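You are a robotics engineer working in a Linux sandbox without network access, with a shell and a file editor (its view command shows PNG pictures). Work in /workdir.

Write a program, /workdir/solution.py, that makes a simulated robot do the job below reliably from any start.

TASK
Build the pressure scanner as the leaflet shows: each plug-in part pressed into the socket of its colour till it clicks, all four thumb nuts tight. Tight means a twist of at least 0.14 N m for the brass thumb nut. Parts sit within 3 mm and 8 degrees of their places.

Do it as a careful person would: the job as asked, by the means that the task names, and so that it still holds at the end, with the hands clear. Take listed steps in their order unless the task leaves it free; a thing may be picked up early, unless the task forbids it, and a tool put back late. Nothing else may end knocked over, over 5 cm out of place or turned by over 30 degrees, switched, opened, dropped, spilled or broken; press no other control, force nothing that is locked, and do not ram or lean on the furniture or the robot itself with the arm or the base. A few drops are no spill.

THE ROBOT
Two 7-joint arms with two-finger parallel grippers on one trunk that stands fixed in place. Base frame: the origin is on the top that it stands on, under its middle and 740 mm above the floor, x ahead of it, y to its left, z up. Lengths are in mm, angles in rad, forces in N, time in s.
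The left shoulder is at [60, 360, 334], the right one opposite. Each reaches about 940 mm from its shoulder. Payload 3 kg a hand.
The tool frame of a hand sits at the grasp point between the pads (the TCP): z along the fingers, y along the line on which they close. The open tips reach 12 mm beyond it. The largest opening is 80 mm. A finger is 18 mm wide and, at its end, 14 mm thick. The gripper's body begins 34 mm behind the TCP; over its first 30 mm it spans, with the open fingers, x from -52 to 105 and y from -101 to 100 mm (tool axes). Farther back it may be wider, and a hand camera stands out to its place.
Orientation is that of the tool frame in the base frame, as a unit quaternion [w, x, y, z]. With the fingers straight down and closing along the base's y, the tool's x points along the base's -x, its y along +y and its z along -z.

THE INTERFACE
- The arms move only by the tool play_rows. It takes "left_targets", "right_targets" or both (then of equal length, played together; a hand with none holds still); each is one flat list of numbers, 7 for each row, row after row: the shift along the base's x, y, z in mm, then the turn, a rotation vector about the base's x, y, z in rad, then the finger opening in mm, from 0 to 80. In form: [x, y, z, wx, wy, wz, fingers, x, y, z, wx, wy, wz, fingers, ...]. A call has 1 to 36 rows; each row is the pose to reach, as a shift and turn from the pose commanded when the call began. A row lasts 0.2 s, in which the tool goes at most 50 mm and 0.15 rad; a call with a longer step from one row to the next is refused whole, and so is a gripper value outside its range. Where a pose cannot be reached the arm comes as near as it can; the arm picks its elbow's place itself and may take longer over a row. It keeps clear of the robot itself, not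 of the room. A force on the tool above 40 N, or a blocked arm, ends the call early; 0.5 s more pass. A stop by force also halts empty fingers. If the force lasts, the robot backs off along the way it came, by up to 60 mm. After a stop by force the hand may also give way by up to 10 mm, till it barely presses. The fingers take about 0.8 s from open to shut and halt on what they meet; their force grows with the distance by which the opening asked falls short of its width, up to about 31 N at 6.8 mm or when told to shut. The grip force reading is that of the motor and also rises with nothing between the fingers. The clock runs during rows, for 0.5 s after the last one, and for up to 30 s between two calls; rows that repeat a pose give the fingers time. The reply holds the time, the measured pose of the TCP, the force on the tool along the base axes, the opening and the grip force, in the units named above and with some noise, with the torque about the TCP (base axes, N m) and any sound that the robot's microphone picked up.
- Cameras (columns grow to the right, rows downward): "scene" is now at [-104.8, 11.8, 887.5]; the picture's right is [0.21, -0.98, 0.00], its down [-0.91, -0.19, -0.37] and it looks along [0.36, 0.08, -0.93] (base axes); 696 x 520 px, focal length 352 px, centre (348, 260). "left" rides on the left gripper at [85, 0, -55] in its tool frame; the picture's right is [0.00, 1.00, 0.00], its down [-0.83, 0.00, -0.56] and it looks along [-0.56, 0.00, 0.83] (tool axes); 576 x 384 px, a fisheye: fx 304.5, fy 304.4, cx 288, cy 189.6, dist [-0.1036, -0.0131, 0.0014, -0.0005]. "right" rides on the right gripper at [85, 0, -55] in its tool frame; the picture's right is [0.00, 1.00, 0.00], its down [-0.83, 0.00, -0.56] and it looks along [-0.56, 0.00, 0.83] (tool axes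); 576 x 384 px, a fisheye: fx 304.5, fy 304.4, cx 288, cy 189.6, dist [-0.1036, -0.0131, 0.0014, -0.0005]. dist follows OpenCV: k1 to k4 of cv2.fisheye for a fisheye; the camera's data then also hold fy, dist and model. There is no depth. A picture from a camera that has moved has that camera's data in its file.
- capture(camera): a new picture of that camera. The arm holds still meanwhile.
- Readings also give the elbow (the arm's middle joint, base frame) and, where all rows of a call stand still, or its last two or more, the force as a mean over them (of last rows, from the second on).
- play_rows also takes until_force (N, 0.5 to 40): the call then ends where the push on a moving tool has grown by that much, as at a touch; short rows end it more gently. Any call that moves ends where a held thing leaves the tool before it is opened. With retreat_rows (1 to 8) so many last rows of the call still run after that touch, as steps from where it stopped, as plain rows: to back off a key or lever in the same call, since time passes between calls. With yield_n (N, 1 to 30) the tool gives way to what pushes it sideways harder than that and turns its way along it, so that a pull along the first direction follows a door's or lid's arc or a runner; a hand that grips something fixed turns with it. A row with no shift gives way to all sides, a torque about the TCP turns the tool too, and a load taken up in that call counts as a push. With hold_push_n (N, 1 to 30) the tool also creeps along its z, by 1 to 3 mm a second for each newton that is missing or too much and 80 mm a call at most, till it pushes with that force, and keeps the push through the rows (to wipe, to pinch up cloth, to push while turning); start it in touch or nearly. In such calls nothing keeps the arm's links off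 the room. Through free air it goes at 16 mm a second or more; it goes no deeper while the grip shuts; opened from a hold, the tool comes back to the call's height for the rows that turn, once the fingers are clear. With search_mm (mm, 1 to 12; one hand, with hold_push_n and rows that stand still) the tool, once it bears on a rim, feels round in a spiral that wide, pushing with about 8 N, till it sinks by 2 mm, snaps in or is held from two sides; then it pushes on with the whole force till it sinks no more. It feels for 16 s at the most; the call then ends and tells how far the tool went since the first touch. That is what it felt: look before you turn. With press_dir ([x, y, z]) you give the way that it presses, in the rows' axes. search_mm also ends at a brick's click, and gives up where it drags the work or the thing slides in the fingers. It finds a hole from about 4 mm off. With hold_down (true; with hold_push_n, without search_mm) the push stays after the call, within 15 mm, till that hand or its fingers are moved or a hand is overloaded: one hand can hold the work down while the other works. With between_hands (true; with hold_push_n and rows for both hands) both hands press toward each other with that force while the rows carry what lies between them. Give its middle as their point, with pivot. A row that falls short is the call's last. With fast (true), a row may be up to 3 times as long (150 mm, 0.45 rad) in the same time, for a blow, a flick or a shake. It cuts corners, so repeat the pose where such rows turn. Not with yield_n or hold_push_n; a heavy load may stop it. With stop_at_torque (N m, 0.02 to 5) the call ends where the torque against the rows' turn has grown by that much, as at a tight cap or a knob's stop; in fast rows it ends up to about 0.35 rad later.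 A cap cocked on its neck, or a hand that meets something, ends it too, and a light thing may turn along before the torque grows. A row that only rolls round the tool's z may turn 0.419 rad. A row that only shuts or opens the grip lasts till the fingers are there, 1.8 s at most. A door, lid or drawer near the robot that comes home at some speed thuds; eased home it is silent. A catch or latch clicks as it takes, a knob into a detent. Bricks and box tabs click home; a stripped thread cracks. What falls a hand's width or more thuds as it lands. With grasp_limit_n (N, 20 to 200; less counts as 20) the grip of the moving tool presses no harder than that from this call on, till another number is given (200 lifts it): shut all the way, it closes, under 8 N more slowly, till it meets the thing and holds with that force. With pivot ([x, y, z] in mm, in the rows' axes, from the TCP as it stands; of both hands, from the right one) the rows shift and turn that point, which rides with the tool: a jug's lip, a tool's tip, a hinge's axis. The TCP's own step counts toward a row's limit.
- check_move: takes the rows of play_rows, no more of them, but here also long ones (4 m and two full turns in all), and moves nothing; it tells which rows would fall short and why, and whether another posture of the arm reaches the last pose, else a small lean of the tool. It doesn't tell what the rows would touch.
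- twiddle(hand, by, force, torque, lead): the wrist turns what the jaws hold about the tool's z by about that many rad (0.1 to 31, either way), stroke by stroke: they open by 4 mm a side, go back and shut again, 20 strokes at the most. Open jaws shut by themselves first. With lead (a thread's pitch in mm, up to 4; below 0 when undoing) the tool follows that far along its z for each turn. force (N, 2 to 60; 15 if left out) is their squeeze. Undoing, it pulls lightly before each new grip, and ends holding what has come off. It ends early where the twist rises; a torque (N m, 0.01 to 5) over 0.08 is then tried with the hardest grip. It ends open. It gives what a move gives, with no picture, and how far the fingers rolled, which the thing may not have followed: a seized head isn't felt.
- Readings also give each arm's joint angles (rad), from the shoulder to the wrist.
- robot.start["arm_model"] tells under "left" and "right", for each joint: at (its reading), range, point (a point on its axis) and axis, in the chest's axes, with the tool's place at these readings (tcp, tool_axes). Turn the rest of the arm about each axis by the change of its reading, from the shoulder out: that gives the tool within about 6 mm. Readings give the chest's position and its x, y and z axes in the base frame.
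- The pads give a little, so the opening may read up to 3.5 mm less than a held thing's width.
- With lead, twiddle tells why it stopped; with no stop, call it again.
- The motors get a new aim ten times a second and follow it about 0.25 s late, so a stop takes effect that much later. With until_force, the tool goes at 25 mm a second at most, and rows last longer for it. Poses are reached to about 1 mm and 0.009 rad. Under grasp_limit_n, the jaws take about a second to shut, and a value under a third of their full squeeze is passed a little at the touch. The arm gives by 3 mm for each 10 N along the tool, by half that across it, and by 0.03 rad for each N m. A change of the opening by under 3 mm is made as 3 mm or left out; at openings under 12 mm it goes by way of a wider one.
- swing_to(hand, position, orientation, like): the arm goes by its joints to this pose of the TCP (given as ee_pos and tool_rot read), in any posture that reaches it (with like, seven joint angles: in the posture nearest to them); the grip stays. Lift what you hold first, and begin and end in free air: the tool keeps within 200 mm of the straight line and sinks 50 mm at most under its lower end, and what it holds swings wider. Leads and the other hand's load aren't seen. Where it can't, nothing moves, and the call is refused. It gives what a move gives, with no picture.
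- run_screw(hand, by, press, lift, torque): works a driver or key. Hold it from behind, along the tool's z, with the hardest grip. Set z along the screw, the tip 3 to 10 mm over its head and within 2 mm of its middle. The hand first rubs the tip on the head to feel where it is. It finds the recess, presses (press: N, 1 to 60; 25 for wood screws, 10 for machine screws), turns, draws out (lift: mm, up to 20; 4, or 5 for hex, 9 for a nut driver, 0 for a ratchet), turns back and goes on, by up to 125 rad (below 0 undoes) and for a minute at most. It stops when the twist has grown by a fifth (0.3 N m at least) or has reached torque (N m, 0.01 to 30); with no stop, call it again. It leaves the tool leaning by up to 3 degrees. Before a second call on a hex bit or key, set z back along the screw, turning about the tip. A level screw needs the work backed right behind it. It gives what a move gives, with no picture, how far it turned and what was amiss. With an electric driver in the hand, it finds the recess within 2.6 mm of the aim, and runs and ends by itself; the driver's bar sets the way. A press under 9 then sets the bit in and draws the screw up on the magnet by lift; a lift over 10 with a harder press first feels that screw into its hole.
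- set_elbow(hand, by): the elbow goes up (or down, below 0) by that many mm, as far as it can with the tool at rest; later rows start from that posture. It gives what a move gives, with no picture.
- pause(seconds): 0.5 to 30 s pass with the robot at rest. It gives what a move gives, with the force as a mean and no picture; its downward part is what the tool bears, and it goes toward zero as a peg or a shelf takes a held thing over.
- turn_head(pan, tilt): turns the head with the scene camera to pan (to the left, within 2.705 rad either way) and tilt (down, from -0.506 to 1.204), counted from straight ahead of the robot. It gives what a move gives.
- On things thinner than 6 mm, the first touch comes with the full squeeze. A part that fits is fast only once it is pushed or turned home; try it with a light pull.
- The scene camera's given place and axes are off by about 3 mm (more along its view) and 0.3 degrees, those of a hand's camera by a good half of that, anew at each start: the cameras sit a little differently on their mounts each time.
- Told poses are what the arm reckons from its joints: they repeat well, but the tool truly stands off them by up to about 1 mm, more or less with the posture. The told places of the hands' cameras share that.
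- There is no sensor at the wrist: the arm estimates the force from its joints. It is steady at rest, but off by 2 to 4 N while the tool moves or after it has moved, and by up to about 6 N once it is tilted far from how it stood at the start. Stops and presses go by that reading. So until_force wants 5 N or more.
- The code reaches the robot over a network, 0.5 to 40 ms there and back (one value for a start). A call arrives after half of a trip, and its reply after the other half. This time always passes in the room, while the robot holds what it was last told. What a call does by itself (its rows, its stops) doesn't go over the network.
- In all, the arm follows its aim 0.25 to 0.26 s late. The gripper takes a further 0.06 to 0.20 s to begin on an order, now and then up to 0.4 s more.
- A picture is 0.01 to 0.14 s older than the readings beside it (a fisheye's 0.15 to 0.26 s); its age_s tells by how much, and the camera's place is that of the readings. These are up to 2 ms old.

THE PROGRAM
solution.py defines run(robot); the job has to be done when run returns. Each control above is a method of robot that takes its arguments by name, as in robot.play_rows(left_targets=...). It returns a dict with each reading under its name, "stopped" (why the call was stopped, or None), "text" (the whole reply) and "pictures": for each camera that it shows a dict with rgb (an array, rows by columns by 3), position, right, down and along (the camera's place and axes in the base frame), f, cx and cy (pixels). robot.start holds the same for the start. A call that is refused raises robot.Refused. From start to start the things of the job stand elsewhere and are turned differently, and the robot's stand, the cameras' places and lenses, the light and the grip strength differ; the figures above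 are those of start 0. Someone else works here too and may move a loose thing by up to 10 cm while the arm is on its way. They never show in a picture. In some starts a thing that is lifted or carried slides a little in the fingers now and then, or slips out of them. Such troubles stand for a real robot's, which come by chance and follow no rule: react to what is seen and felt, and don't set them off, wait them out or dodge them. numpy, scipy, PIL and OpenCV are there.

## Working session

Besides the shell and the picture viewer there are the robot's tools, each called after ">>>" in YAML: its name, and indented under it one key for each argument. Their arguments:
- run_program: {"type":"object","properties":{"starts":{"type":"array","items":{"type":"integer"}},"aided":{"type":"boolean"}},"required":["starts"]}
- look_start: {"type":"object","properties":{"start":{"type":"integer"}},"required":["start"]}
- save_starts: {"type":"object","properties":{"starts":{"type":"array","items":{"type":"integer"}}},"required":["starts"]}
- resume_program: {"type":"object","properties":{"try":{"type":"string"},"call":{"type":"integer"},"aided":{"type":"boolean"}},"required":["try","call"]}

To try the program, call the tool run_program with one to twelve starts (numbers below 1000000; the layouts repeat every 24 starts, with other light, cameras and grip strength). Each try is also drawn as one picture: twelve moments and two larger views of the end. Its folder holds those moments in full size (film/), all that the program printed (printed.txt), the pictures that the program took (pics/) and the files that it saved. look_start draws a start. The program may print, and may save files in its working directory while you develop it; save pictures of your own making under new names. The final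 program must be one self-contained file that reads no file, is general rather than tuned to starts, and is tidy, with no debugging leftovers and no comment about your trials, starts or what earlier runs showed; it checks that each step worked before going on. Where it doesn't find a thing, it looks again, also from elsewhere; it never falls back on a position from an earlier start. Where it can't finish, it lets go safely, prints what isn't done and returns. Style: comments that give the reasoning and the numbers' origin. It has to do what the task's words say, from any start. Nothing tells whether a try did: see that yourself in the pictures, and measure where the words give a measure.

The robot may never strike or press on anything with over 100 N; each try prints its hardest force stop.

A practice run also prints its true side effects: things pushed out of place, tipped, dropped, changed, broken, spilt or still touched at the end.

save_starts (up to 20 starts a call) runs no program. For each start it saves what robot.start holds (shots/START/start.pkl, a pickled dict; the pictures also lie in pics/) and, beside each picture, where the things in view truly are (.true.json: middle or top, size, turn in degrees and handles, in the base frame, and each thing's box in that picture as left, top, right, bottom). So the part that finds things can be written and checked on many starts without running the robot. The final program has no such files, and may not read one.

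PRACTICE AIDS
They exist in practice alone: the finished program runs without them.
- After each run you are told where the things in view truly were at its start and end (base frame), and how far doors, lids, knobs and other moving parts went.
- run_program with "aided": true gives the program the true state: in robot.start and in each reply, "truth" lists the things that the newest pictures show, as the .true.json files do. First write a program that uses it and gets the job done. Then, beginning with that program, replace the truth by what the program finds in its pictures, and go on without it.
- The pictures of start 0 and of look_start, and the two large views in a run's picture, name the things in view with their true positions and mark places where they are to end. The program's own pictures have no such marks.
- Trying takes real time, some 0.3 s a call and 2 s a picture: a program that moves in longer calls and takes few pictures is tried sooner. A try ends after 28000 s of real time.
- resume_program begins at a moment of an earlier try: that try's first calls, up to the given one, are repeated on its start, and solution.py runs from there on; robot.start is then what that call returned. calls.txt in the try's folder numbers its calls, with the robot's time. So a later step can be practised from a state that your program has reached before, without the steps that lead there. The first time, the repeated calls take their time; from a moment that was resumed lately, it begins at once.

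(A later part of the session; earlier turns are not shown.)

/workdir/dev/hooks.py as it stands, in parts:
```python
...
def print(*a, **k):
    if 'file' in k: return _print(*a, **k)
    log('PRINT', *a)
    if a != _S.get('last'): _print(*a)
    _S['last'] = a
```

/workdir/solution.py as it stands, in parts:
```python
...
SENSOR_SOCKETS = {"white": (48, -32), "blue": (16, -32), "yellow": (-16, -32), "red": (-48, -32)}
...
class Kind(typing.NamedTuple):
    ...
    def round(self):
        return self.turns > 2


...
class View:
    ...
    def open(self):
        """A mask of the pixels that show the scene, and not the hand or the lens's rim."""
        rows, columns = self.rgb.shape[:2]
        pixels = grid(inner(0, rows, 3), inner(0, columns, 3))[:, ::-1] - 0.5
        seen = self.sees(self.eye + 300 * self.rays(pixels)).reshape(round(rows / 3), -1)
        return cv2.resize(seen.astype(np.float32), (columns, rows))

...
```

View /tmp/ends.png

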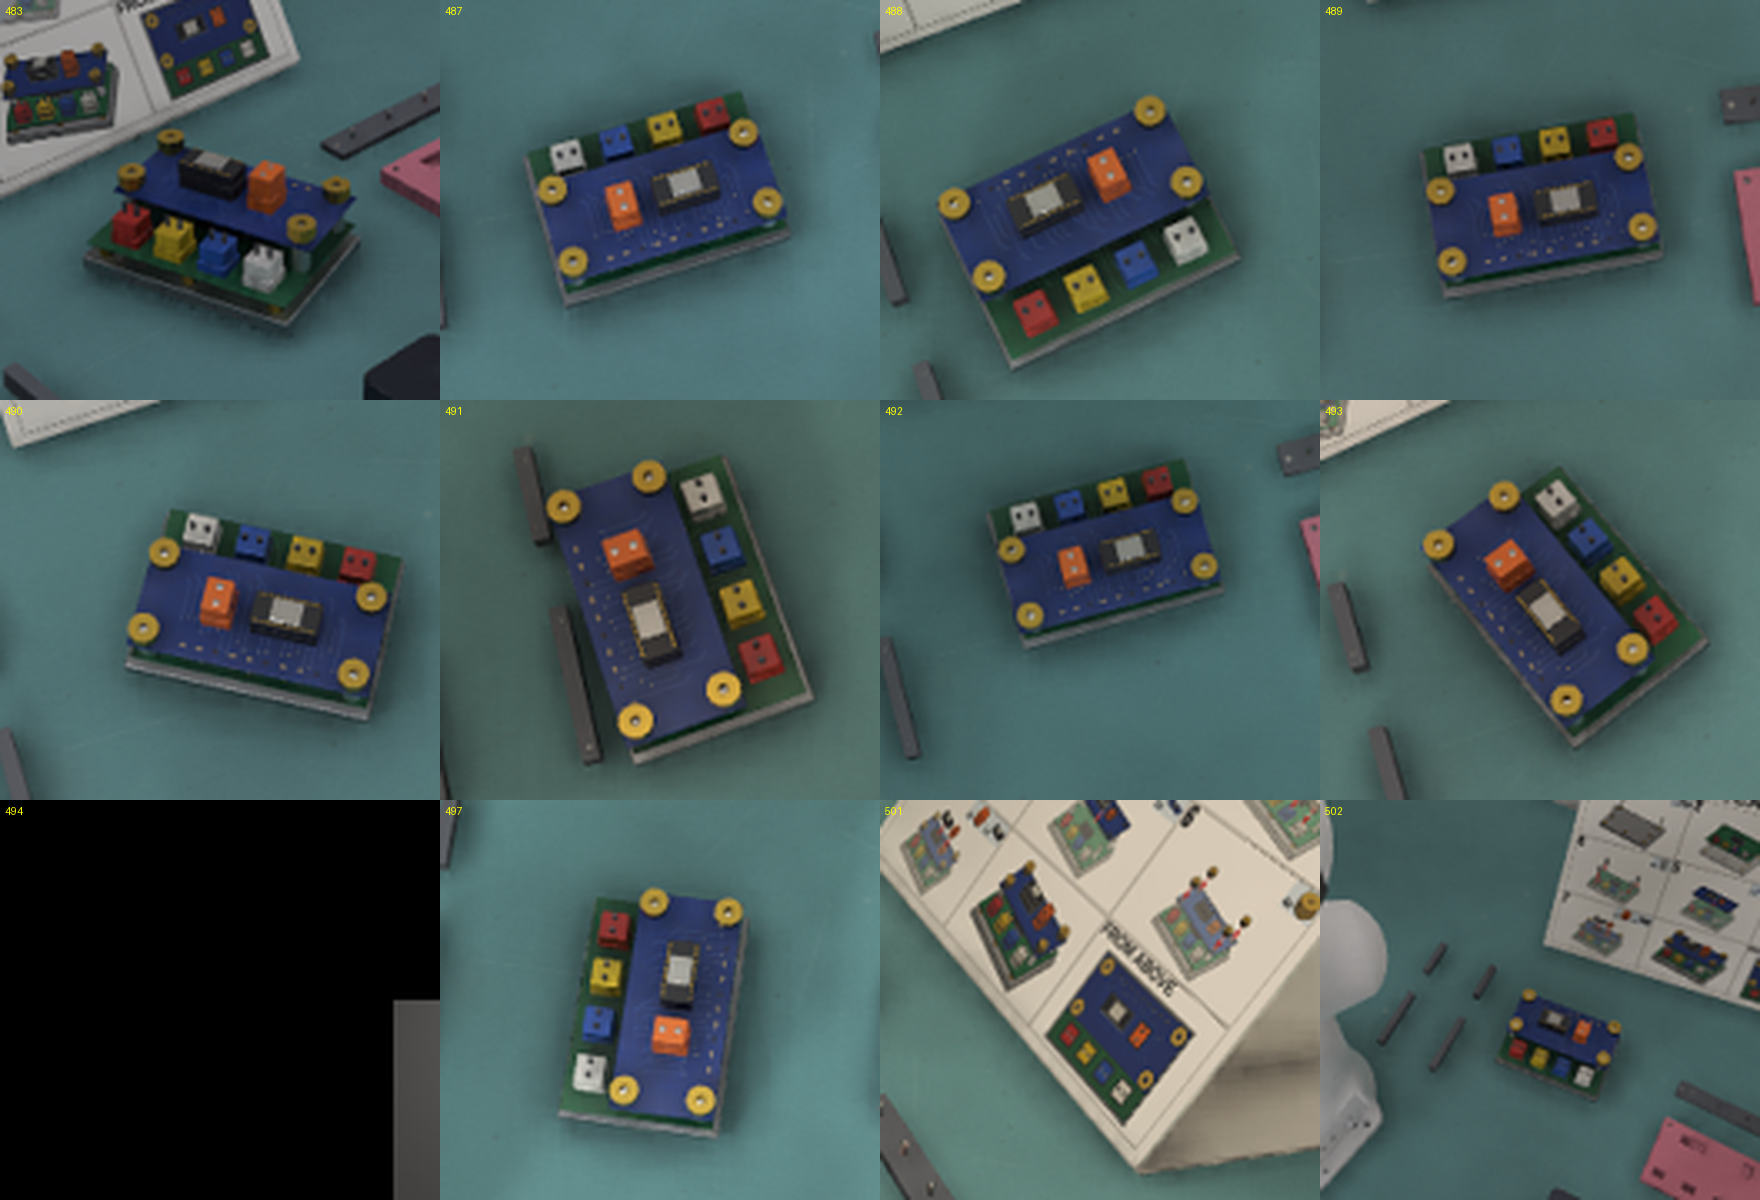

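View /workdir/runs/048_start502/film.png

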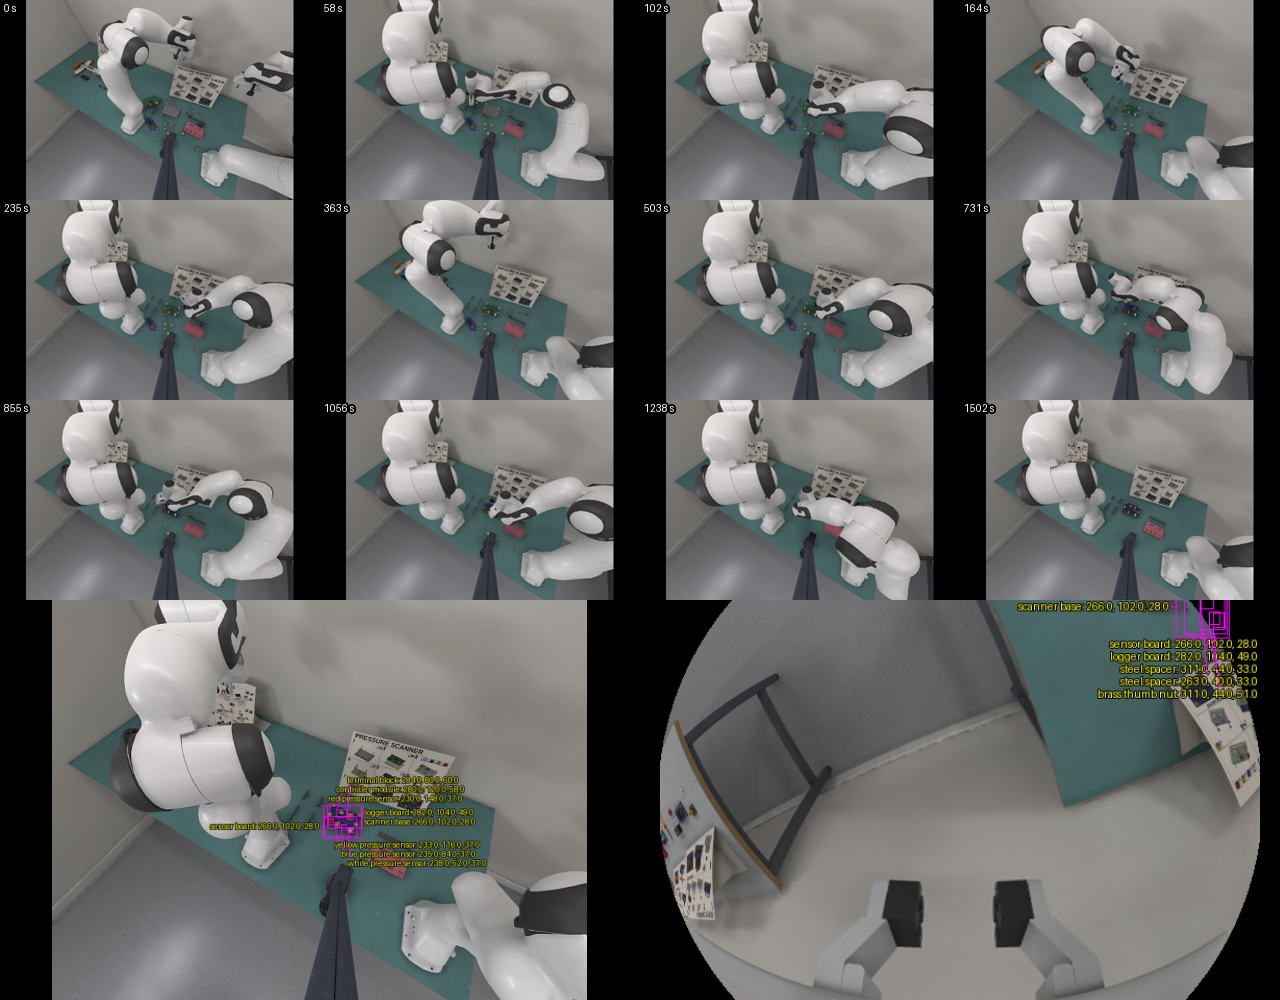

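```bash
cd /workdir && python3 -c "
from PIL import Image
import glob
o=Image.new('RGB',(640*3,800))
for i,s in enumerate((494,501,502)):
    d='runs/048_start%d'%s
    o.paste(Image.open(sorted(glob.glob(d+'/film/11_*.png'))[0]).convert('RGB'),(640*i,0))
    fs=sorted(glob.glob(d+'/pics/*.png'),key=lambda f:int(f.split('/')[-1].split('_')[0]))
    o.paste(Image.open(fs[-1]).convert('RGB'),(640*i,405))
o.save('/tmp/ends2.png')
"; cat runs/048_start502/printed.txt | cut -c1-200; cmp solution.py runs/048_start502/solution.py && cmp solution.py runs/047_start483/solution.py && echo same; grep -n -A22 '^STEPS' solution.py; ls runs/048_start502/pics | tail -4
```

```text
Trying again: the sensor board has shifted in the fingers.
Trying again: the red sensor is no longer where it was.
Trying again: the load fell on the way.
Trying again: the logger board has shifted in the fingers.
Trying again: the logger board has shifted in the fingers.
Trying again: the terminal block has shifted in the fingers.
Trying again: the terminal block has shifted in the fingers.
The pressure scanner is built.
same
433:STEPS = [(SENSOR_BOARD, (0, 0, 21)),
434-         *((sensor(colour), (*socket, 24.3)) for colour, socket in SENSOR_SOCKETS.items()),
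435-         *((SPACER, (*post, 23)) for post in POSTS),
436-         (LOGGER_BOARD, (0, 16, 43)),
437-         *((NUT, (*post, 45)) for post in POSTS),
438-         (TERMINAL, (24, 16, 49.3)),
439-         (CONTROLLER, (-16, 16, 49.3))]
440-
441-
442-# ------------------------------------------------------------------------------------- pictures
443-
444-# The hand camera in the tool frame (its axes: right, down, along), from the robot's description.
445-CAMERA = pose_of([85, 0, -55], np.array([[0, -0.8275, -0.5615], [1, 0, 0], [0, -0.5615, 0.8275]]))
446-EDGE_CONTRAST = 0.9  # about three times what the cameras' grain gives in find_edges
447-
448-
449-def hand_boxes(gap):
450-    """What of the hand can block its camera's sight: body, finger roots and fingertips."""
451-    boxes = [[[-21, -104, -100], [21, 104, -33]]]
452-    for side in (-1, 1):
453-        for half_width, inner, outer, back, front in ((12, 0, 29, -40, -9), (10, -1.5, 17, -10, 12)):
454-            low, high = sorted((side * (gap / 2 + inner), side * (gap / 2 + outer)))
455-            boxes.append([[-half_width, low, back], [half_width, high, front]])
867_right.json
867_right.png
876_right.json
876_right.png
```

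View /tmp/ends2.png

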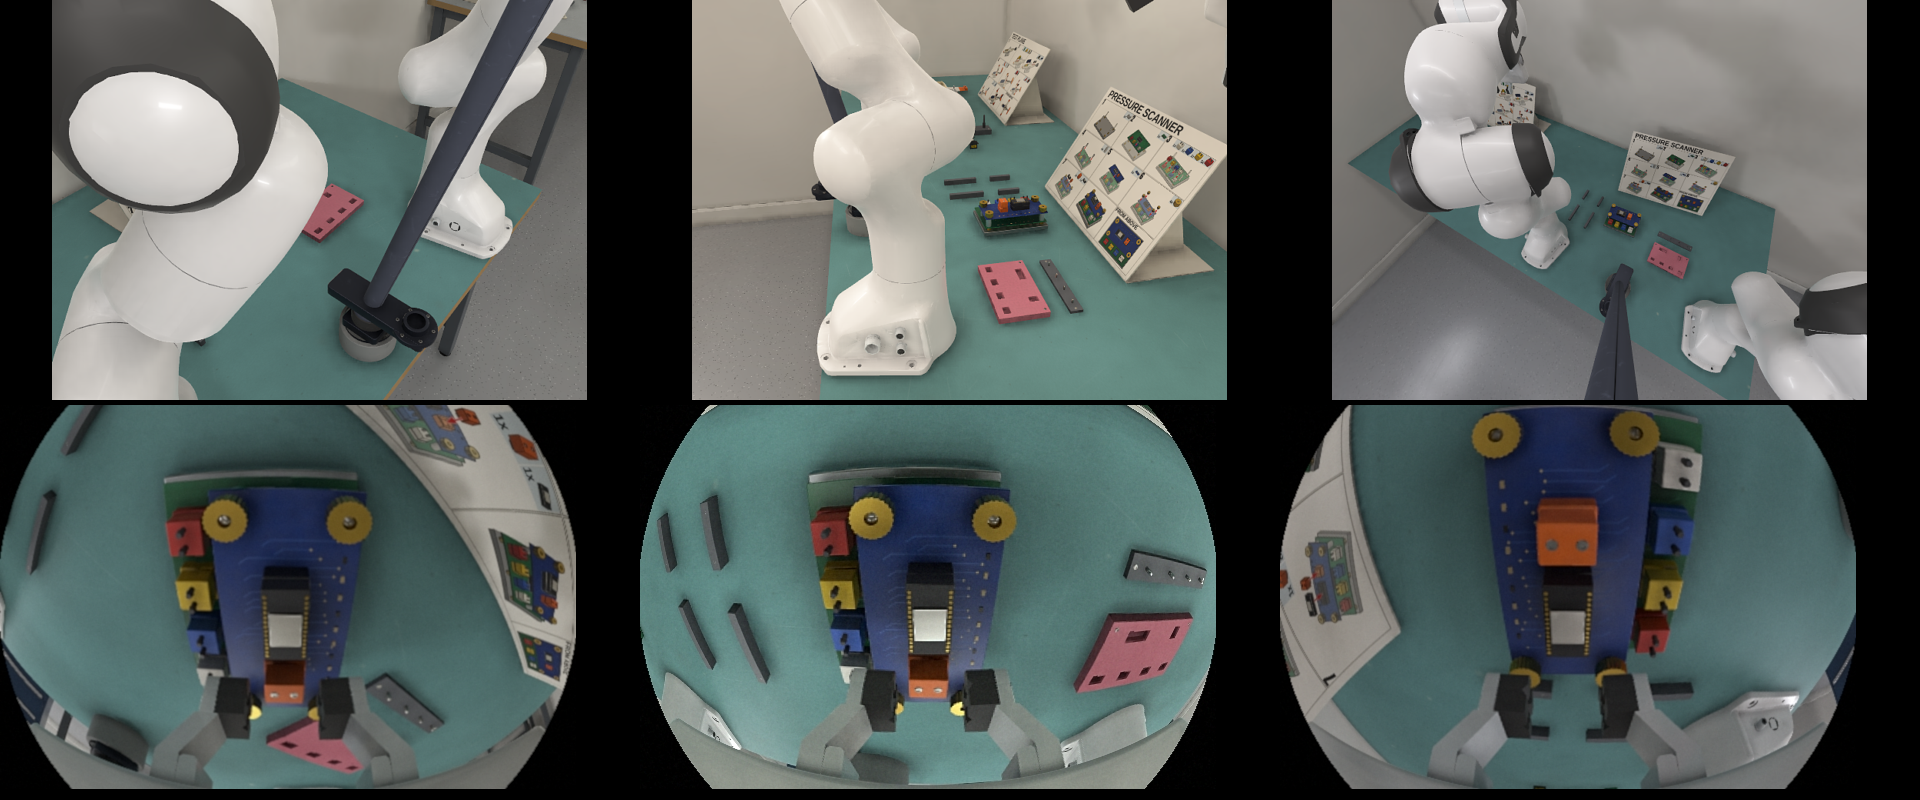

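```bash
cd /workdir && cat > /tmp/meas.py <<'E'
import numpy as np
# base, sensor board, logger, red, yellow, blue, white, controller, terminal (x, y, turn); nuts and spacers (x, y)
D={
483:([(300,-76,-160),(301,-77,-160),(305,-91,-160),(335,-30,20),(305,-41,20),(275,-52,19),(245,-62,-160),(320,-86,20),(282,-99,-160)],[(372,-93),(239,-89),(356,-48),(255,-134),(240,-89),(371,-93)]),
487:([(266,46,98),(266,46,97),(250,44,97),(304,2,98),(300,34,97),(296,66,97),(292,97,97),(252,28,97),(247,67,97)],[(282,-14),(265,109),(234,-21),(218,103)]),
488:([(330,-24,-84),(330,-25,-84),(346,-23,-85),(293,20,-84),(296,-12,-84),(299,-44,96),(303,-76,-84),(344,-7,95),(348,-47,-84)],[(376,-82),(328,-87),(363,41),(316,37)]),
489:([(291,16,93),(291,15,93),(275,15,93),(325,-31,93),(324,1,-87),(322,32,93),(321,64,-87),(276,-1,93),(274,39,93)],[(302,-46),(296,78),(248,76),(254,-48)]),
490:([(313,-177,58),(314,-178,58),(300,-170,58),(316,-236,59),(332,-209,58),(349,-182,59),(366,-154,-122),(291,-184,-121),(312,-150,-121)],[(312,-104),(247,-209),(288,-234),(353,-129)]),
491:([(276,127,5),(277,127,5),(275,143,5),(232,91,5),(264,94,5),(296,97,-175),(328,100,-175),(259,142,-176),(299,145,-175)],[(335,172),(215,113),(211,161),(339,125)]),
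492:([(312,75,90),(312,74,90),(296,75,90),(344,26,-90),(344,58,-90),(344,90,-90),(344,122,90),(296,58,-91),(296,99,-90)],[(319,137),(272,12),(320,13),(271,136)]),
493:([(331,163,20),(330,163,20),(326,179,20),(296,116,-160),(326,127,-160),(356,138,20),(386,149,21),(311,173,-160),(348,187,-160)],[(375,222),(259,179),(276,134),(392,177)]),
494:([(349,16,-136),(350,16,-136),(360,5,-136),(362,73,44),(339,51,44),(316,28,43),(293,6,44),(371,16,44),(343,-12,44)],[(299,-21),(332,-55),(421,31),(388,65)]),
497:([(248,135,179),(247,135,179),(248,119,180),(296,167,-1),(264,167,-1),(232,168,-1),(200,168,179),(264,119,180),(224,119,-1)],[(309,94),(310,142),(185,96),(186,144)]),
501:([(321,-50,-179),(320,-51,-179),(322,-66,-179),(368,-18,1),(336,-18,1),(304,-19,1),(272,-20,1),(338,-66,-178),(298,-67,1)],[(384,-89),(259,-43),(383,-41),(260,-91)]),
502:([(266,102,-85),(266,102,-85),(282,104,-85),(230,148,-85),(233,116,-85),(235,84,-85),(238,52,95),(280,120,95),(284,80,-85)],[(311,44),(263,40)]),
}
import solution as S
pl=[(0,0),(0,16)]+[S.SENSOR_SOCKETS[c] for c in S.SENSOR_SOCKETS]+[(-16,16),(24,16)]
print(S.SENSOR_SOCKETS,S.POSTS)
names=list(S.SENSOR_SOCKETS)
pl=[(0,0),(0,16)]+[S.SENSOR_SOCKETS[c] for c in ('red','yellow','blue','white')]+[(-16,16),(24,16)]
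for s,(P,N) in D.items():
    b=np.array(P[0][:2]);a=np.radians(P[0][2]);R=np.array([[np.cos(a),-np.sin(a)],[np.sin(a),np.cos(a)]])
    d=[np.linalg.norm((np.array(p[:2])-b)@R-q) for p,q in zip(P[1:],pl)]
    d+=[np.linalg.norm((np.array(p)-b)@R-np.array(S.POSTS),axis=1).min() for p in N]
    t=[abs((p[2]-P[0][2]+90)%180-90) for p in P[1:]]
    print(s,round(max(d),1),max(t))
E
PYTHONPATH=. python3 /tmp/meas.py
```

```text
Traceback (most recent call last):
  File "/tmp/meas.py", line 17, in <module>
    import solution as S
  File "/workdir/solution.py", line 13, in <module>
    import cv2
ModuleNotFoundError: No module named 'cv2'
```

```bash
cd /workdir && sed -n 1,560p solution.py
```

```text
"""Builds the pressure scanner in the order of its leaflet.

Lengths are in mm, angles in rad, forces in N. A pose is a 4 x 4 matrix in the base frame.
"""
import contextlib
import copy
import functools
import heapq
import math
import time
import typing

import cv2
import numpy as np
from scipy.spatial.transform import Rotation


# ------------------------------------------------------------------------------------ geometry

X, Y, Z = np.eye(3)


def unit(v):
    return v / (np.linalg.norm(v, axis=-1, keepdims=True) + 1e-12)


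def rotation(vector):
    return Rotation.from_rotvec(np.reshape(vector, (-1, 3))).as_matrix().reshape(np.shape(vector) + (3,))


def turn_between(a, b):
    """The rotation vector, in the base's axes, that turns pose a to pose b."""
    return Rotation.from_matrix(b[:3, :3] @ a[:3, :3].T).as_rotvec()


def pose_of(position=(0, 0, 0), axes=np.eye(3)):
    """One pose, or a stack of them where the arguments are stacks."""
    position = np.asarray(position, float)
    pose = np.zeros(np.broadcast_shapes(position.shape[:-1], axes.shape[:-2]) + (4, 4))
    pose[..., :3, :3], pose[..., :3, 3], pose[..., 3, 3] = axes, position, 1
    return pose


def level_pose(position, yaw):
    return pose_of(position, rotation(np.multiply.outer(yaw, Z)))


def yaw_of(pose):
    return math.atan2(pose[1, 0], pose[0, 0])


def shifted(pose, by):
    return pose_of(pose[..., :3, 3] + by, pose[..., :3, :3])


def inverse(pose):
    return np.linalg.inv(pose)


def turned(pose, vectors):
    return vectors @ np.swapaxes(pose[..., :3, :3], -1, -2)


def placed(pose, points):
    return turned(pose, points) + pose[..., None, :3, 3]


def nudged(pose, values, pivot=np.zeros(3), axes=np.eye(3)):
    """The pose shifted by values[:3] and turned by values[3:] about a point of its own."""
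    centred = pose @ pose_of(pivot)
    shift, turn = values[..., :3] @ axes.T, values[..., 3:] @ axes.T
    return pose_of(centred[..., :3, 3] + shift, rotation(turn) @ centred[..., :3, :3]) @ pose_of(-pivot)


def distance(a, b):
    return float(np.linalg.norm(a[:3, 3] - b[:3, 3]))


def grid(*axes):
    """All combinations of the values along the axes, one to a row."""
    return np.stack(np.meshgrid(*axes, indexing="ij"), -1).reshape(-1, len(axes)).astype(float)


def spread(low, high, step):
    """Evenly spaced values from low to high, no more than step apart."""
    return np.linspace(low, high, math.ceil((high - low) / step - 1e-9) + 1)


def circle(count):
    return np.arange(count) * 2 * math.pi / count


def box_distance(points, low, high):
    """Signed distance of points from a box whose sides lie along the axes."""
    excess = np.maximum(np.asarray(low) - points, points - np.asarray(high))
    return np.linalg.norm(np.maximum(excess, 0), axis=-1) + np.minimum(excess.max(-1), 0)


def behind_boxes(points, eye, boxes):
    """For each point and each (low, high) box: does the box cut the line of sight?"""
    sight = eye - points
    length = np.linalg.norm(sight, axis=1, keepdims=True)
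    reach = (boxes[None] - points[:, None, None]) / (sight / length + 1e-12)[:, None, None]
    enter, leave = reach.min(2).max(2), reach.max(2).min(2)
    # A line that merely starts on the box or grazes it passes.
    return np.minimum(leave, length) - np.maximum(enter, 0) > 0.3


# -------------------------------------------------------------------------------------- colours
# Colours are taken relative to the teal table top, which cancels each camera's cast and the
# light's strength. A shade is a range of log(red / green), of log(blue / green) and of log
# brightness; the ranges hold what the hand cameras show of the kit in light and in shadow.

ANY = (-9, 9)
SHADES = {
    "table": ((-0.15, 0.15), (-0.13, 0.13), ANY),
    "red": ((0.75, 9), (-0.24, 0.04), ANY),
    "pink": ((0.6, 1.3), (0.04, 0.4), ANY),
    "orange": ((0.7, 1.4), (-1.1, -0.24), ANY),
    "yellow": ((0.25, 0.68), (-9, -0.38), ANY),
    "olive": ((-0.1, 0.68), (-9, -0.2), ANY),
    "green": ((-0.6, 0.14), (-0.6, -0.14), ANY),
    "blue": ((-0.7, 0.36), (0.24, 9), ANY),
    "neutral": ((0.17, 0.6), (-0.4, 0.14), ANY),
    "grey": ((0.17, 0.5), (-0.2, 0.14), (-0.9, 9)),
    "light": ((0.17, 0.62), (-0.2, 0.14), (-0.15, 9)),
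    "black": ((0.15, 0.62), (-0.35, 0.2), (-9, -0.25)),
    "hole": (ANY, ANY, (-9, -0.6)),
    "mirror": (ANY, ANY, ANY),
}
# How a finish looks where it faces up and where it faces sideways: metal mirrors the table.
FINISHES = {"white": ("light", "grey"), "steel": ("light", "mirror"), "brass": ("yellow", "olive")}


def tones_of(rgb):
    red, green, blue = np.moveaxis(np.log(rgb + 6), -1, 0)  # the 6 calms the grain in black
    return np.stack([red - green, blue - green, np.maximum(np.maximum(red, green), blue)], -1)


def table_tone(views):
    """The commonest tone in pictures that look down on the table."""
    tones = np.vstack([tones_of(view.rgb[20:250:3, 100:480:3]).reshape(-1, 3) for view in views])
    counts, reds, blues = np.histogram2d(*tones[:, :2].T, 50, [(-1, 1), (-1, 1)])
    i, j = np.unravel_index(cv2.blur(counts, (3, 3)).argmax(), counts.shape)
    return np.median(tones[np.abs(tones[:, :2] - [reds[i], blues[j]]).max(1) < 0.1], 0)


def likeness(tones, ranges):
    """From 1 well inside a shade's ranges down to 0 well outside."""
    low, high = np.array(ranges, np.float32).T
    depth = np.minimum(tones - low, high - tones) / np.array([0.1, 0.1, 0.3], np.float32)
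    return np.clip(0.5 + depth, 0, 1).prod(-1)


def shades_of(rgb, table):
    """For each of the SHADES, a picture of how well each pixel has it."""
    tones = tones_of(rgb) - table
    # Brightness counts against the table close by, so that the arm's shadow does not matter.
    bare = likeness(tones, SHADES["table"])
    sums = cv2.resize(np.dstack([bare * tones[..., 2], bare]), None, fx=1 / 8, fy=1 / 8, interpolation=cv2.INTER_AREA)
    sums = cv2.GaussianBlur(sums, (0, 0), 3) + 0.05 * cv2.GaussianBlur(sums, (0, 0), 15)
    tones[..., 2] -= cv2.resize(sums[..., 0] / (sums[..., 1] + 1e-6), bare.shape[::-1])
    shades = {name: likeness(tones, ranges) for name, ranges in SHADES.items()}
    shades["mirror"] /= 2  # a mirror may show anything, which speaks neither for it nor against it
    return shades


# --------------------------------------------------------------------------------------- shapes

def even_directions(count):
    height = 1 - (2 * np.arange(count) + 1) / count
    angle, radius = np.arange(count) * math.pi * (3 - math.sqrt(5)), np.sqrt(1 - height ** 2)
    return np.column_stack([radius * np.cos(angle), radius * np.sin(angle), height])


DIRECTIONS = even_directions(600)  # about 8 degrees apart


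def inner(low, high, step):
    """The middles of equal pieces, each about step long."""
    count = max(1, round((high - low) / step))
    return low + (np.arange(count) + 0.5) * (high - low) / count


def spokes(radius, step):
    angles = circle(max(8, round(2 * math.pi * radius / step)))
    return np.column_stack([np.cos(angles), np.sin(angles), 0 * angles])


class Shape:
    """A rigid thing made of blocks and upright cylinders, sampled for matching with pictures.

    An edge sample holds a point, its tangent, the normals of the two faces that meet there,
    a radius (for the outline of a cylinder, which shifts with the point of view), the index
    of its solid and a weight. A face sample holds a point, its normal, its solid, the area
    that it counts for, and its shade when it faces up and when it faces sideways.
    """

    def __init__(self, step):
        self.step = step
        self.edges = np.zeros((0, 15))
        self.faces = np.zeros((0, 10))
        self.solids = np.zeros((0, 2, 3))
        self.screens = np.zeros((0, 2, 3))  # boxes that do nothing but hide it

    def _add_edge(self, points, tangent, first, second, radius=0, weight=1):
        tail = np.array([radius, len(self.solids) - 1, weight], float)
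        rows = np.hstack(np.broadcast_arrays(points, tangent, first, second, tail))
        self.edges = np.vstack([self.edges, rows])

    def _add_face(self, points, normal, area, finish):
        if finish:
            shades = [list(SHADES).index(shade) for shade in FINISHES.get(finish, (finish, finish))]
            tail = np.tile([len(self.solids) - 1, area / len(points), *shades], (len(points), 1))
            self.faces = np.vstack([self.faces, np.hstack([*np.broadcast_arrays(points, normal), tail])])

    def block(self, middle, size, bottom, top, finish, weight=1, step=None):
        step = step or self.step
        ends = np.array([[middle[0] - size[0] / 2, middle[1] - size[1] / 2, bottom],
                         [middle[0] + size[0] / 2, middle[1] + size[1] / 2, top]])
        self.solids = np.concatenate([self.solids, ends[None]])
        thin = top - bottom < 2.5  # its lower edges blur into the upper ones
        axes = np.eye(3)
        for a, b, c in ((0, 1, 2), (1, 0, 2), (2, 0, 1)):
            for i, j in ((0, 0), (0, 1), (1, 0), (1, 1)):
                if not thin or (a != 2 and j == 1):
                    points = grid(inner(*ends[:, a], step), [ends[i, b]], [ends[j, c]]) @ axes[[a, b, c]]
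                    self._add_edge(points, axes[a], (2 * i - 1) * axes[b], (2 * j - 1) * axes[c], weight=weight)
            for i in (0, 1):
                if not thin or a == 2:
                    points = grid([ends[i, a]], *(inner(*ends[:, k], 1.5 * step) for k in (b, c))) @ axes[[a, b, c]]
                    area = np.prod(ends[1, [b, c]] - ends[0, [b, c]])
                    self._add_face(points, (2 * i - 1) * axes[a], weight * area, finish)
        return self

    def cylinder(self, middle, radius, bottom, top, finish, bore=0, weight=1, emphasis=1):
        """With emphasis, a small feature that tells which way round a thing is counts for more."""
        x, y = middle
        self.solids = np.concatenate([self.solids, [[[x - radius, y - radius, bottom], [x + radius, y + radius, top]]]])
        outward = spokes(radius, self.step)
        for height in inner(bottom, top, self.step):
            self._add_face([x, y, height] + radius * outward, outward,
                           emphasis * 2 * math.pi * radius * min(self.step, top - bottom), finish)
            for side in (-radius, radius):
                self._add_edge(np.array([[x, y, height]]), Z, Z, -Z, side, weight)
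        for height, normal in ((bottom, -Z), (top, Z)):
            self._add_edge([x, y, height] + radius * outward, np.cross(Z, outward), normal, outward, weight=weight)
            rings = np.vstack([r * spokes(r, self.step) for r in inner(bore, radius, self.step)])
            self._add_face([x, y, height] + rings, normal, emphasis * math.pi * (radius ** 2 - bore ** 2), finish)
            if bore:
                self.ring(middle, bore, height, normal, weight)
                self._add_face([x, y, height] + bore / 2 * spokes(0, 1), normal, 3 * math.pi * bore ** 2, "hole")
        return self

    def ring(self, middle, radius, height, normal=Z, weight=1):
        """A circle drawn on a face of the solid that was added last."""
        outward = spokes(radius, self.step)
        self._add_edge([*middle, height] + radius * outward, np.cross(Z, outward), normal, normal, weight=weight)
        return self

    def frame(self, middle, size, height, weight=1):
        """A rectangle drawn on top of the solid that was added last."""
        for a, along, across in ((0, X, Y), (1, Y, X)):
            for side in (-0.5, 0.5):
                run = inner(-size[a] / 2, size[a] / 2, self.step)
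                points = [*middle, height] + np.outer(run, along) + side * size[1 - a] * across
                self._add_edge(points, along, Z, Z, weight=weight)
        return self

    def joined(self, other, shift):
        """A new shape of this one and another on top of it, which is shifted but not turned."""
        edges, faces = other.edges.copy(), other.faces[::3].copy()  # fewer samples do for the whole
        faces[:, 7] *= 3
        edges[:, :3] += shift
        faces[:, :3] += shift
        edges[:, 13] += len(self.solids)
        faces[:, 6] += len(self.solids)
        lit = box_distance(self.faces[:, :2], *(other.bounds + shift)[:, :2]) > 0  # the rest is in deep shade
        whole = Shape(self.step)
        whole.edges, whole.faces = np.vstack([self.edges, edges]), np.vstack([self.faces[lit], faces])
        whole.solids = np.concatenate([self.solids, other.solids + shift])
        return whole

    def set_on(self, other, shift):
        """This shape, as far as it shows when it is joined to the other with that shift."""
        shape = copy.copy(self)
        shape.screens = other.solids - shift
        return shape

    def _unhidden(self, points, solid, eye):
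        hidden = behind_boxes(points, eye, np.concatenate([self.solids, self.screens]))
        hidden[np.arange(len(points)), solid.astype(int)] = False
        return ~hidden.any(1)

    def edges_seen(self, eye):
        """Points, tangents and weights of the edges in sight from eye (in the shape's frame)."""
        points, tangents = self.edges[:, :3], self.edges[:, 3:6]
        points = points + self.edges[:, 12:13] * unit(np.cross(tangents, eye - points))
        sight = unit(eye - points)
        facing = np.maximum((sight * self.edges[:, 6:9]).sum(1), (sight * self.edges[:, 9:12]).sum(1))
        # A face seen nearly edge-on is too narrow to resolve; a cylinder's outline always shows.
        seen = (facing > 0.12) | (self.edges[:, 12] != 0)
        seen[seen] = self._unhidden(points[seen], self.edges[seen, 13], eye)
        return points[seen], tangents[seen], self.edges[seen, 14]

    @functools.lru_cache(maxsize=None)
    def areas_seen(self, direction):
        """The apparent area of each face sample from one of the DIRECTIONS."""
        areas = self.faces[:, 7] * np.maximum(self.faces[:, 3:6] @ DIRECTIONS[direction], 0)
        seen = areas > 0
        areas[seen] *= self._unhidden(self.faces[seen, :3], self.faces[seen, 6], 1e4 * DIRECTIONS[direction])
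        return areas

    @property
    def points(self):
        return np.vstack([self.edges[:, :3], self.faces[:, :3]])

    @property
    def bounds(self):
        return np.array([self.solids[:, 0].min(0), self.solids[:, 1].max(0)])

    @property
    def middle(self):
        return self.bounds.mean(0)


# ---------------------------------------------------------------------------------------- parts
# All sizes were measured on the kit with the hand cameras. A part's frame has its origin under
# its middle, and its axes run like the base's once the part is in place.

POSTS = [(-62, 40), (62, 40), (62, -8), (-62, -8)]
POST_TOP = 55
BOARD_THICKNESS = 2
SENSOR_SOCKETS = {"white": (48, -32), "blue": (16, -32), "yellow": (-16, -32), "red": (-48, -32)}


def base_shape():
    shape = Shape(2).block((0, 0), (149, 103), 11, 13, "white", weight=0.5, step=6)
    shape.block((0, 0), (120, 80), 0, 10, None, weight=0, step=40)  # its feet do not show
    for foot in POSTS + [(-62, -42), (0, -42), (62, -42)]:
        shape.cylinder(foot, 4.6, 13.4, 21, "brass", emphasis=4)
    for post in POSTS:
        shape.cylinder(post, 2.45, 21.4, POST_TOP - 1, None)
    return shape


def board_shape(size, colour, holes, sockets):
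    shape = Shape(1.5).block((0, 0), size, 0, BOARD_THICKNESS, colour, weight=0.5, step=5)
    for hole in holes:
        shape.ring(hole, 2.8, 2.2).ring(hole, 5.05, 2.2)
    for middle, outside, inside, top, finish in sockets:
        shape.block(middle, outside, BOARD_THICKNESS, top, finish, step=2.5).frame(middle, inside, top, weight=0.5)
    return shape


def sensor_board_shape():
    sockets = [(middle, (20, 20), (16, 11), 9, colour) for colour, middle in SENSOR_SOCKETS.items()]
    shape = board_shape((143.7, 97.6), "green", POSTS, sockets)
    return shape.block((0, 4), (35.8, 13.8), 2, 14.8, "black", step=2.5)


def logger_board_shape():
    sockets = [((-16, 0), (40, 20.2), (32.4, 12.4), 12, "black"), ((24, 0), (18, 22), (12, 16.2), 12, "orange")]
    return board_shape((143.6, 65.7), "blue", grid([-62, 62], [-24, 24]), sockets)


def sensor_shape(colour):
    shape = Shape(1.5).block((0, 0), (17.8, 17.8), 6, 18, colour).block((0, 0), (13.8, 9), 0, 6, "black")
    for x in (-4.5, 4.5):
        shape.cylinder((x, 0), 1.8, 18, 24.5, "black", weight=0.5, emphasis=2)
    return shape


def terminal_shape():
    shape = Shape(1.5).block((0, 0), (9, 13.8), 0, 6, "black").block((0, 0), (15.8, 19.8), 6, 20, "orange")
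    for y in (-5, 5):
        shape.cylinder((0, y), 2.2, 20, 20.4, "steel", weight=0.5)
    return shape


def controller_shape():
    shape = Shape(1.5).block((0, 0), (30, 10), 0, 6, "black").block((0, 0), (39.8, 19.8), 6, 14, "black")
    return shape.block((0, 0), (18, 14), 14, 16, "steel")


def spacer_shape():
    return Shape(1.5).cylinder((0, 0), 6, 0, 20, "steel", bore=2.8)


def nut_shape():
    # The edges of the collar under its head count for little: brass on brass hardly shows.
    collar = Shape(1.5).cylinder((0, 0), 6, 0, 3.6, "brass", bore=2.55, weight=0.3)
    return collar.cylinder((0, 0), 8.85, 3.6, 12, "brass", bore=2.55)


class Kind(typing.NamedTuple):
    name: str
    shape: Shape
    shade: str  # it is spotted by a patch of this shade
    patch: float  # of about this radius
    least: float  # a match must be this good: between what it scores and what look-alikes do
    turns: int = 1  # in how many ways round it is the same
    pinch: tuple = ()  # where the pads hold it, high enough to clear what lies round its place
    widths: tuple = ()  # its width there along x and y; 0 where no finger fits

    @property
    def large(self):
        return self.turns == 1

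    @property
    def plug(self):
        return self.turns == 2

    @property
    def round(self):
        return self.turns > 2


def sensor(colour):
    shade, least = ("light", 0.27) if colour == "white" else (colour, 0.15)
    return Kind(f"{colour} sensor", sensor_shape(colour), shade, 10, least, 2, (0, 0, 13.5), (18, 18))


BASE = Kind("base", base_shape(), "grey", 65, 0.2)
SENSOR_BOARD = Kind("sensor board", sensor_board_shape(), "green", 62, 0.2, 1, (0, 4, 9.5), (36, 14))
LOGGER_BOARD = Kind("logger board", logger_board_shape(), "blue", 50, 0.2, 1, (-5, 0, 9.5), (0, 20))
TERMINAL = Kind("terminal block", terminal_shape(), "orange", 10, 0.2, 2, (0, 0, 14.5), (16, 20))
CONTROLLER = Kind("controller", controller_shape(), "neutral", 16, 0.12, 2, (0, 0, 13.5), (40, 20))
SPACER = Kind("spacer", spacer_shape(), "light", 6.5, 0.48, 24, (0, 0, 12), (12, 12))
NUT = Kind("thumb nut", nut_shape(), "yellow", 9, 0.42, 24, (0, 0, 12), (17.5, 17.5))

# The leaflet's steps 2 to 7: each part with its place in the base's frame.
STEPS = [(SENSOR_BOARD, (0, 0, 21)),
         *((sensor(colour), (*socket, 24.3)) for colour, socket in SENSOR_SOCKETS.items()),
         *((SPACER, (*post, 23)) for post in POSTS),
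         (LOGGER_BOARD, (0, 16, 43)),
         *((NUT, (*post, 45)) for post in POSTS),
         (TERMINAL, (24, 16, 49.3)),
         (CONTROLLER, (-16, 16, 49.3))]


# ------------------------------------------------------------------------------------- pictures

# The hand camera in the tool frame (its axes: right, down, along), from the robot's description.
CAMERA = pose_of([85, 0, -55], np.array([[0, -0.8275, -0.5615], [1, 0, 0], [0, -0.5615, 0.8275]]))
EDGE_CONTRAST = 0.9  # about three times what the cameras' grain gives in find_edges


def hand_boxes(gap):
    """What of the hand can block its camera's sight: body, finger roots and fingertips."""
    boxes = [[[-21, -104, -100], [21, 104, -33]]]
    for side in (-1, 1):
        for half_width, inner, outer, back, front in ((12, 0, 29, -40, -9), (10, -1.5, 17, -10, 12)):
            low, high = sorted((side * (gap / 2 + inner), side * (gap / 2 + outer)))
            boxes.append([[-half_width, low, back], [half_width, high, front]])
    return np.array(boxes, float)


def sample(image, pixels):
    """Bilinear values of an image at an array of (column, row) places."""
    flat = pixels.reshape(-1, 2).astype(np.float32)
    padded = np.zeros((-(-(len(flat) + 1) // 1024) * 1024, 2), np.float32)  # remap limits a side
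    padded[:len(flat)] = flat
    values = cv2.remap(image, padded.reshape(-1, 1024, 2), None, cv2.INTER_LINEAR,
                       borderMode=cv2.BORDER_REPLICATE)
    return values.reshape(len(padded), -1)[:len(flat)].reshape(pixels.shape[:-1] + image.shape[2:])


class View:
    """A hand camera's picture. mount is the camera's true place relative to its nominal one."""

    def __init__(self, picture, tcp, gap, mount, table):
        axes = Rotation.from_matrix(np.column_stack([picture["right"], picture["down"], picture["along"]]))
        # The picture's own place may be 2 mm off that of the TCP, by which the arm moves.
        self.tool = pose_of(tcp, axes.as_matrix() @ CAMERA[:3, :3].T)
        self.pose, self.table = self.tool @ CAMERA @ mount, table
        self.focal = np.array([picture["f"], picture["fy"]])
        self.centre = np.array([picture["cx"], picture["cy"]]) - 0.5
        self.fisheye = picture["dist"]
        self.rgb = cv2.GaussianBlur(np.asarray(picture["rgb"], np.float32), (0, 0), 0.6)
        self.screens = [(self.tool, hand_boxes(gap))]  # (pose, boxes) of what stands in the way

    def past(self, pose, boxes):
        """The same view, knowing that these boxes hide what is behind them."""
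        view = copy.copy(self)
        view.screens = [*self.screens, (pose, boxes)]
        for outdated in ("open", "votes"):
            vars(view).pop(outdated, None)
        return view

    @property
    def eye(self):
        return self.pose[:3, 3]

    def eye_in(self, pose):
        return (self.eye - pose[:3, 3]) @ pose[:3, :3]

    def _radius(self, angle):
        angle = np.minimum(angle, 1.45)
        return angle * np.polyval([*self.fisheye[::-1], 1], angle * angle)

    def project(self, points):
        local = (points - self.eye) @ self.pose[:3, :3]
        off_axis = np.hypot(local[..., 0], local[..., 1]) + 1e-9
        scale = self._radius(np.arctan2(off_axis, local[..., 2])) / off_axis
        return self.centre + self.focal * local[..., :2] * scale[..., None]

    def rays(self, pixels):
        offset = (np.asarray(pixels, float) - self.centre) / self.focal
        angles = np.linspace(0, 1.39, 400)
        angle = np.interp(np.linalg.norm(offset, axis=-1), self._radius(angles), angles)[..., None]
        return np.concatenate([unit(offset) * np.sin(angle), np.cos(angle)], -1) @ self.pose[:3, :3].T

    def within(self, pixels, margin=3):
        size = np.array(self.rgb.shape[1::-1])
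        inside = ((pixels > margin) & (pixels < size - 1 - margin)).all(-1)
        # The fisheye's image is a circle as wide as the picture.
        return inside & (np.linalg.norm(pixels - self.centre, axis=-1) < size[0] / 2 - 3 - margin)

    def sees(self, points):
        seen = self.within(self.project(points))
        for pose, boxes in self.screens:
            seen[seen] = ~behind_boxes(placed(inverse(pose), points[seen]), self.eye_in(pose), boxes).any(1)
        return seen

    def open(self):
        """A mask of the pixels that show the scene, and not the hand or the lens's rim."""
        rows, columns = self.rgb.shape[:2]
        pixels = grid(inner(0, rows, 3), inner(0, columns, 3))[:, ::-1] - 0.5
        seen = self.sees(self.eye + 300 * self.rays(pixels)).reshape(round(rows / 3), -1)
        return cv2.resize(seen.astype(np.float32), (columns, rows))

    def shades(self):
        return shades_of(self.rgb, self.table)

    def votes(self):
        """The pictures of all SHADES, one under the other: 1 for, -1 against, 0 where hidden."""
        return np.vstack([(2 * shade - 1) * self.open for shade in self.shades.values()])

    def outline(self, shape, pose):
        """The shape's edge points in sight, with their pixels, normals in the picture and weights."""
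        points, tangents, weights = shape.edges_seen(self.eye_in(pose))
        seen = self.sees(placed(pose, points))
        points, tangents, weights = points[seen], tangents[seen], weights[seen]
        world = placed(pose, points)
        pixels = self.project(world)
        along = self.project(world + turned(pose, tangents)) - pixels
        # An edge that runs toward the camera covers fewer pixels and counts for less.
        length = np.linalg.norm(np.cross(turned(pose, tangents), unit(world - self.eye)), axis=1)
        return points, pixels, unit(along)[:, ::-1] * [1, -1], weights * length

    def find_edges(self, pixels, normals, span):
        """How far along each normal (within span pixels) the likeliest edge lies, and how sure."""
        steps = np.arange(-span - 1, span + 1.25, 0.5)
        line = pixels[:, None] + steps[:, None] * normals[:, None]
        aside = normals[:, None, ::-1] * [1, -1]
        profile = sum(sample(self.rgb, line + k * aside) for k in (-1, 0, 1)) / 3
```

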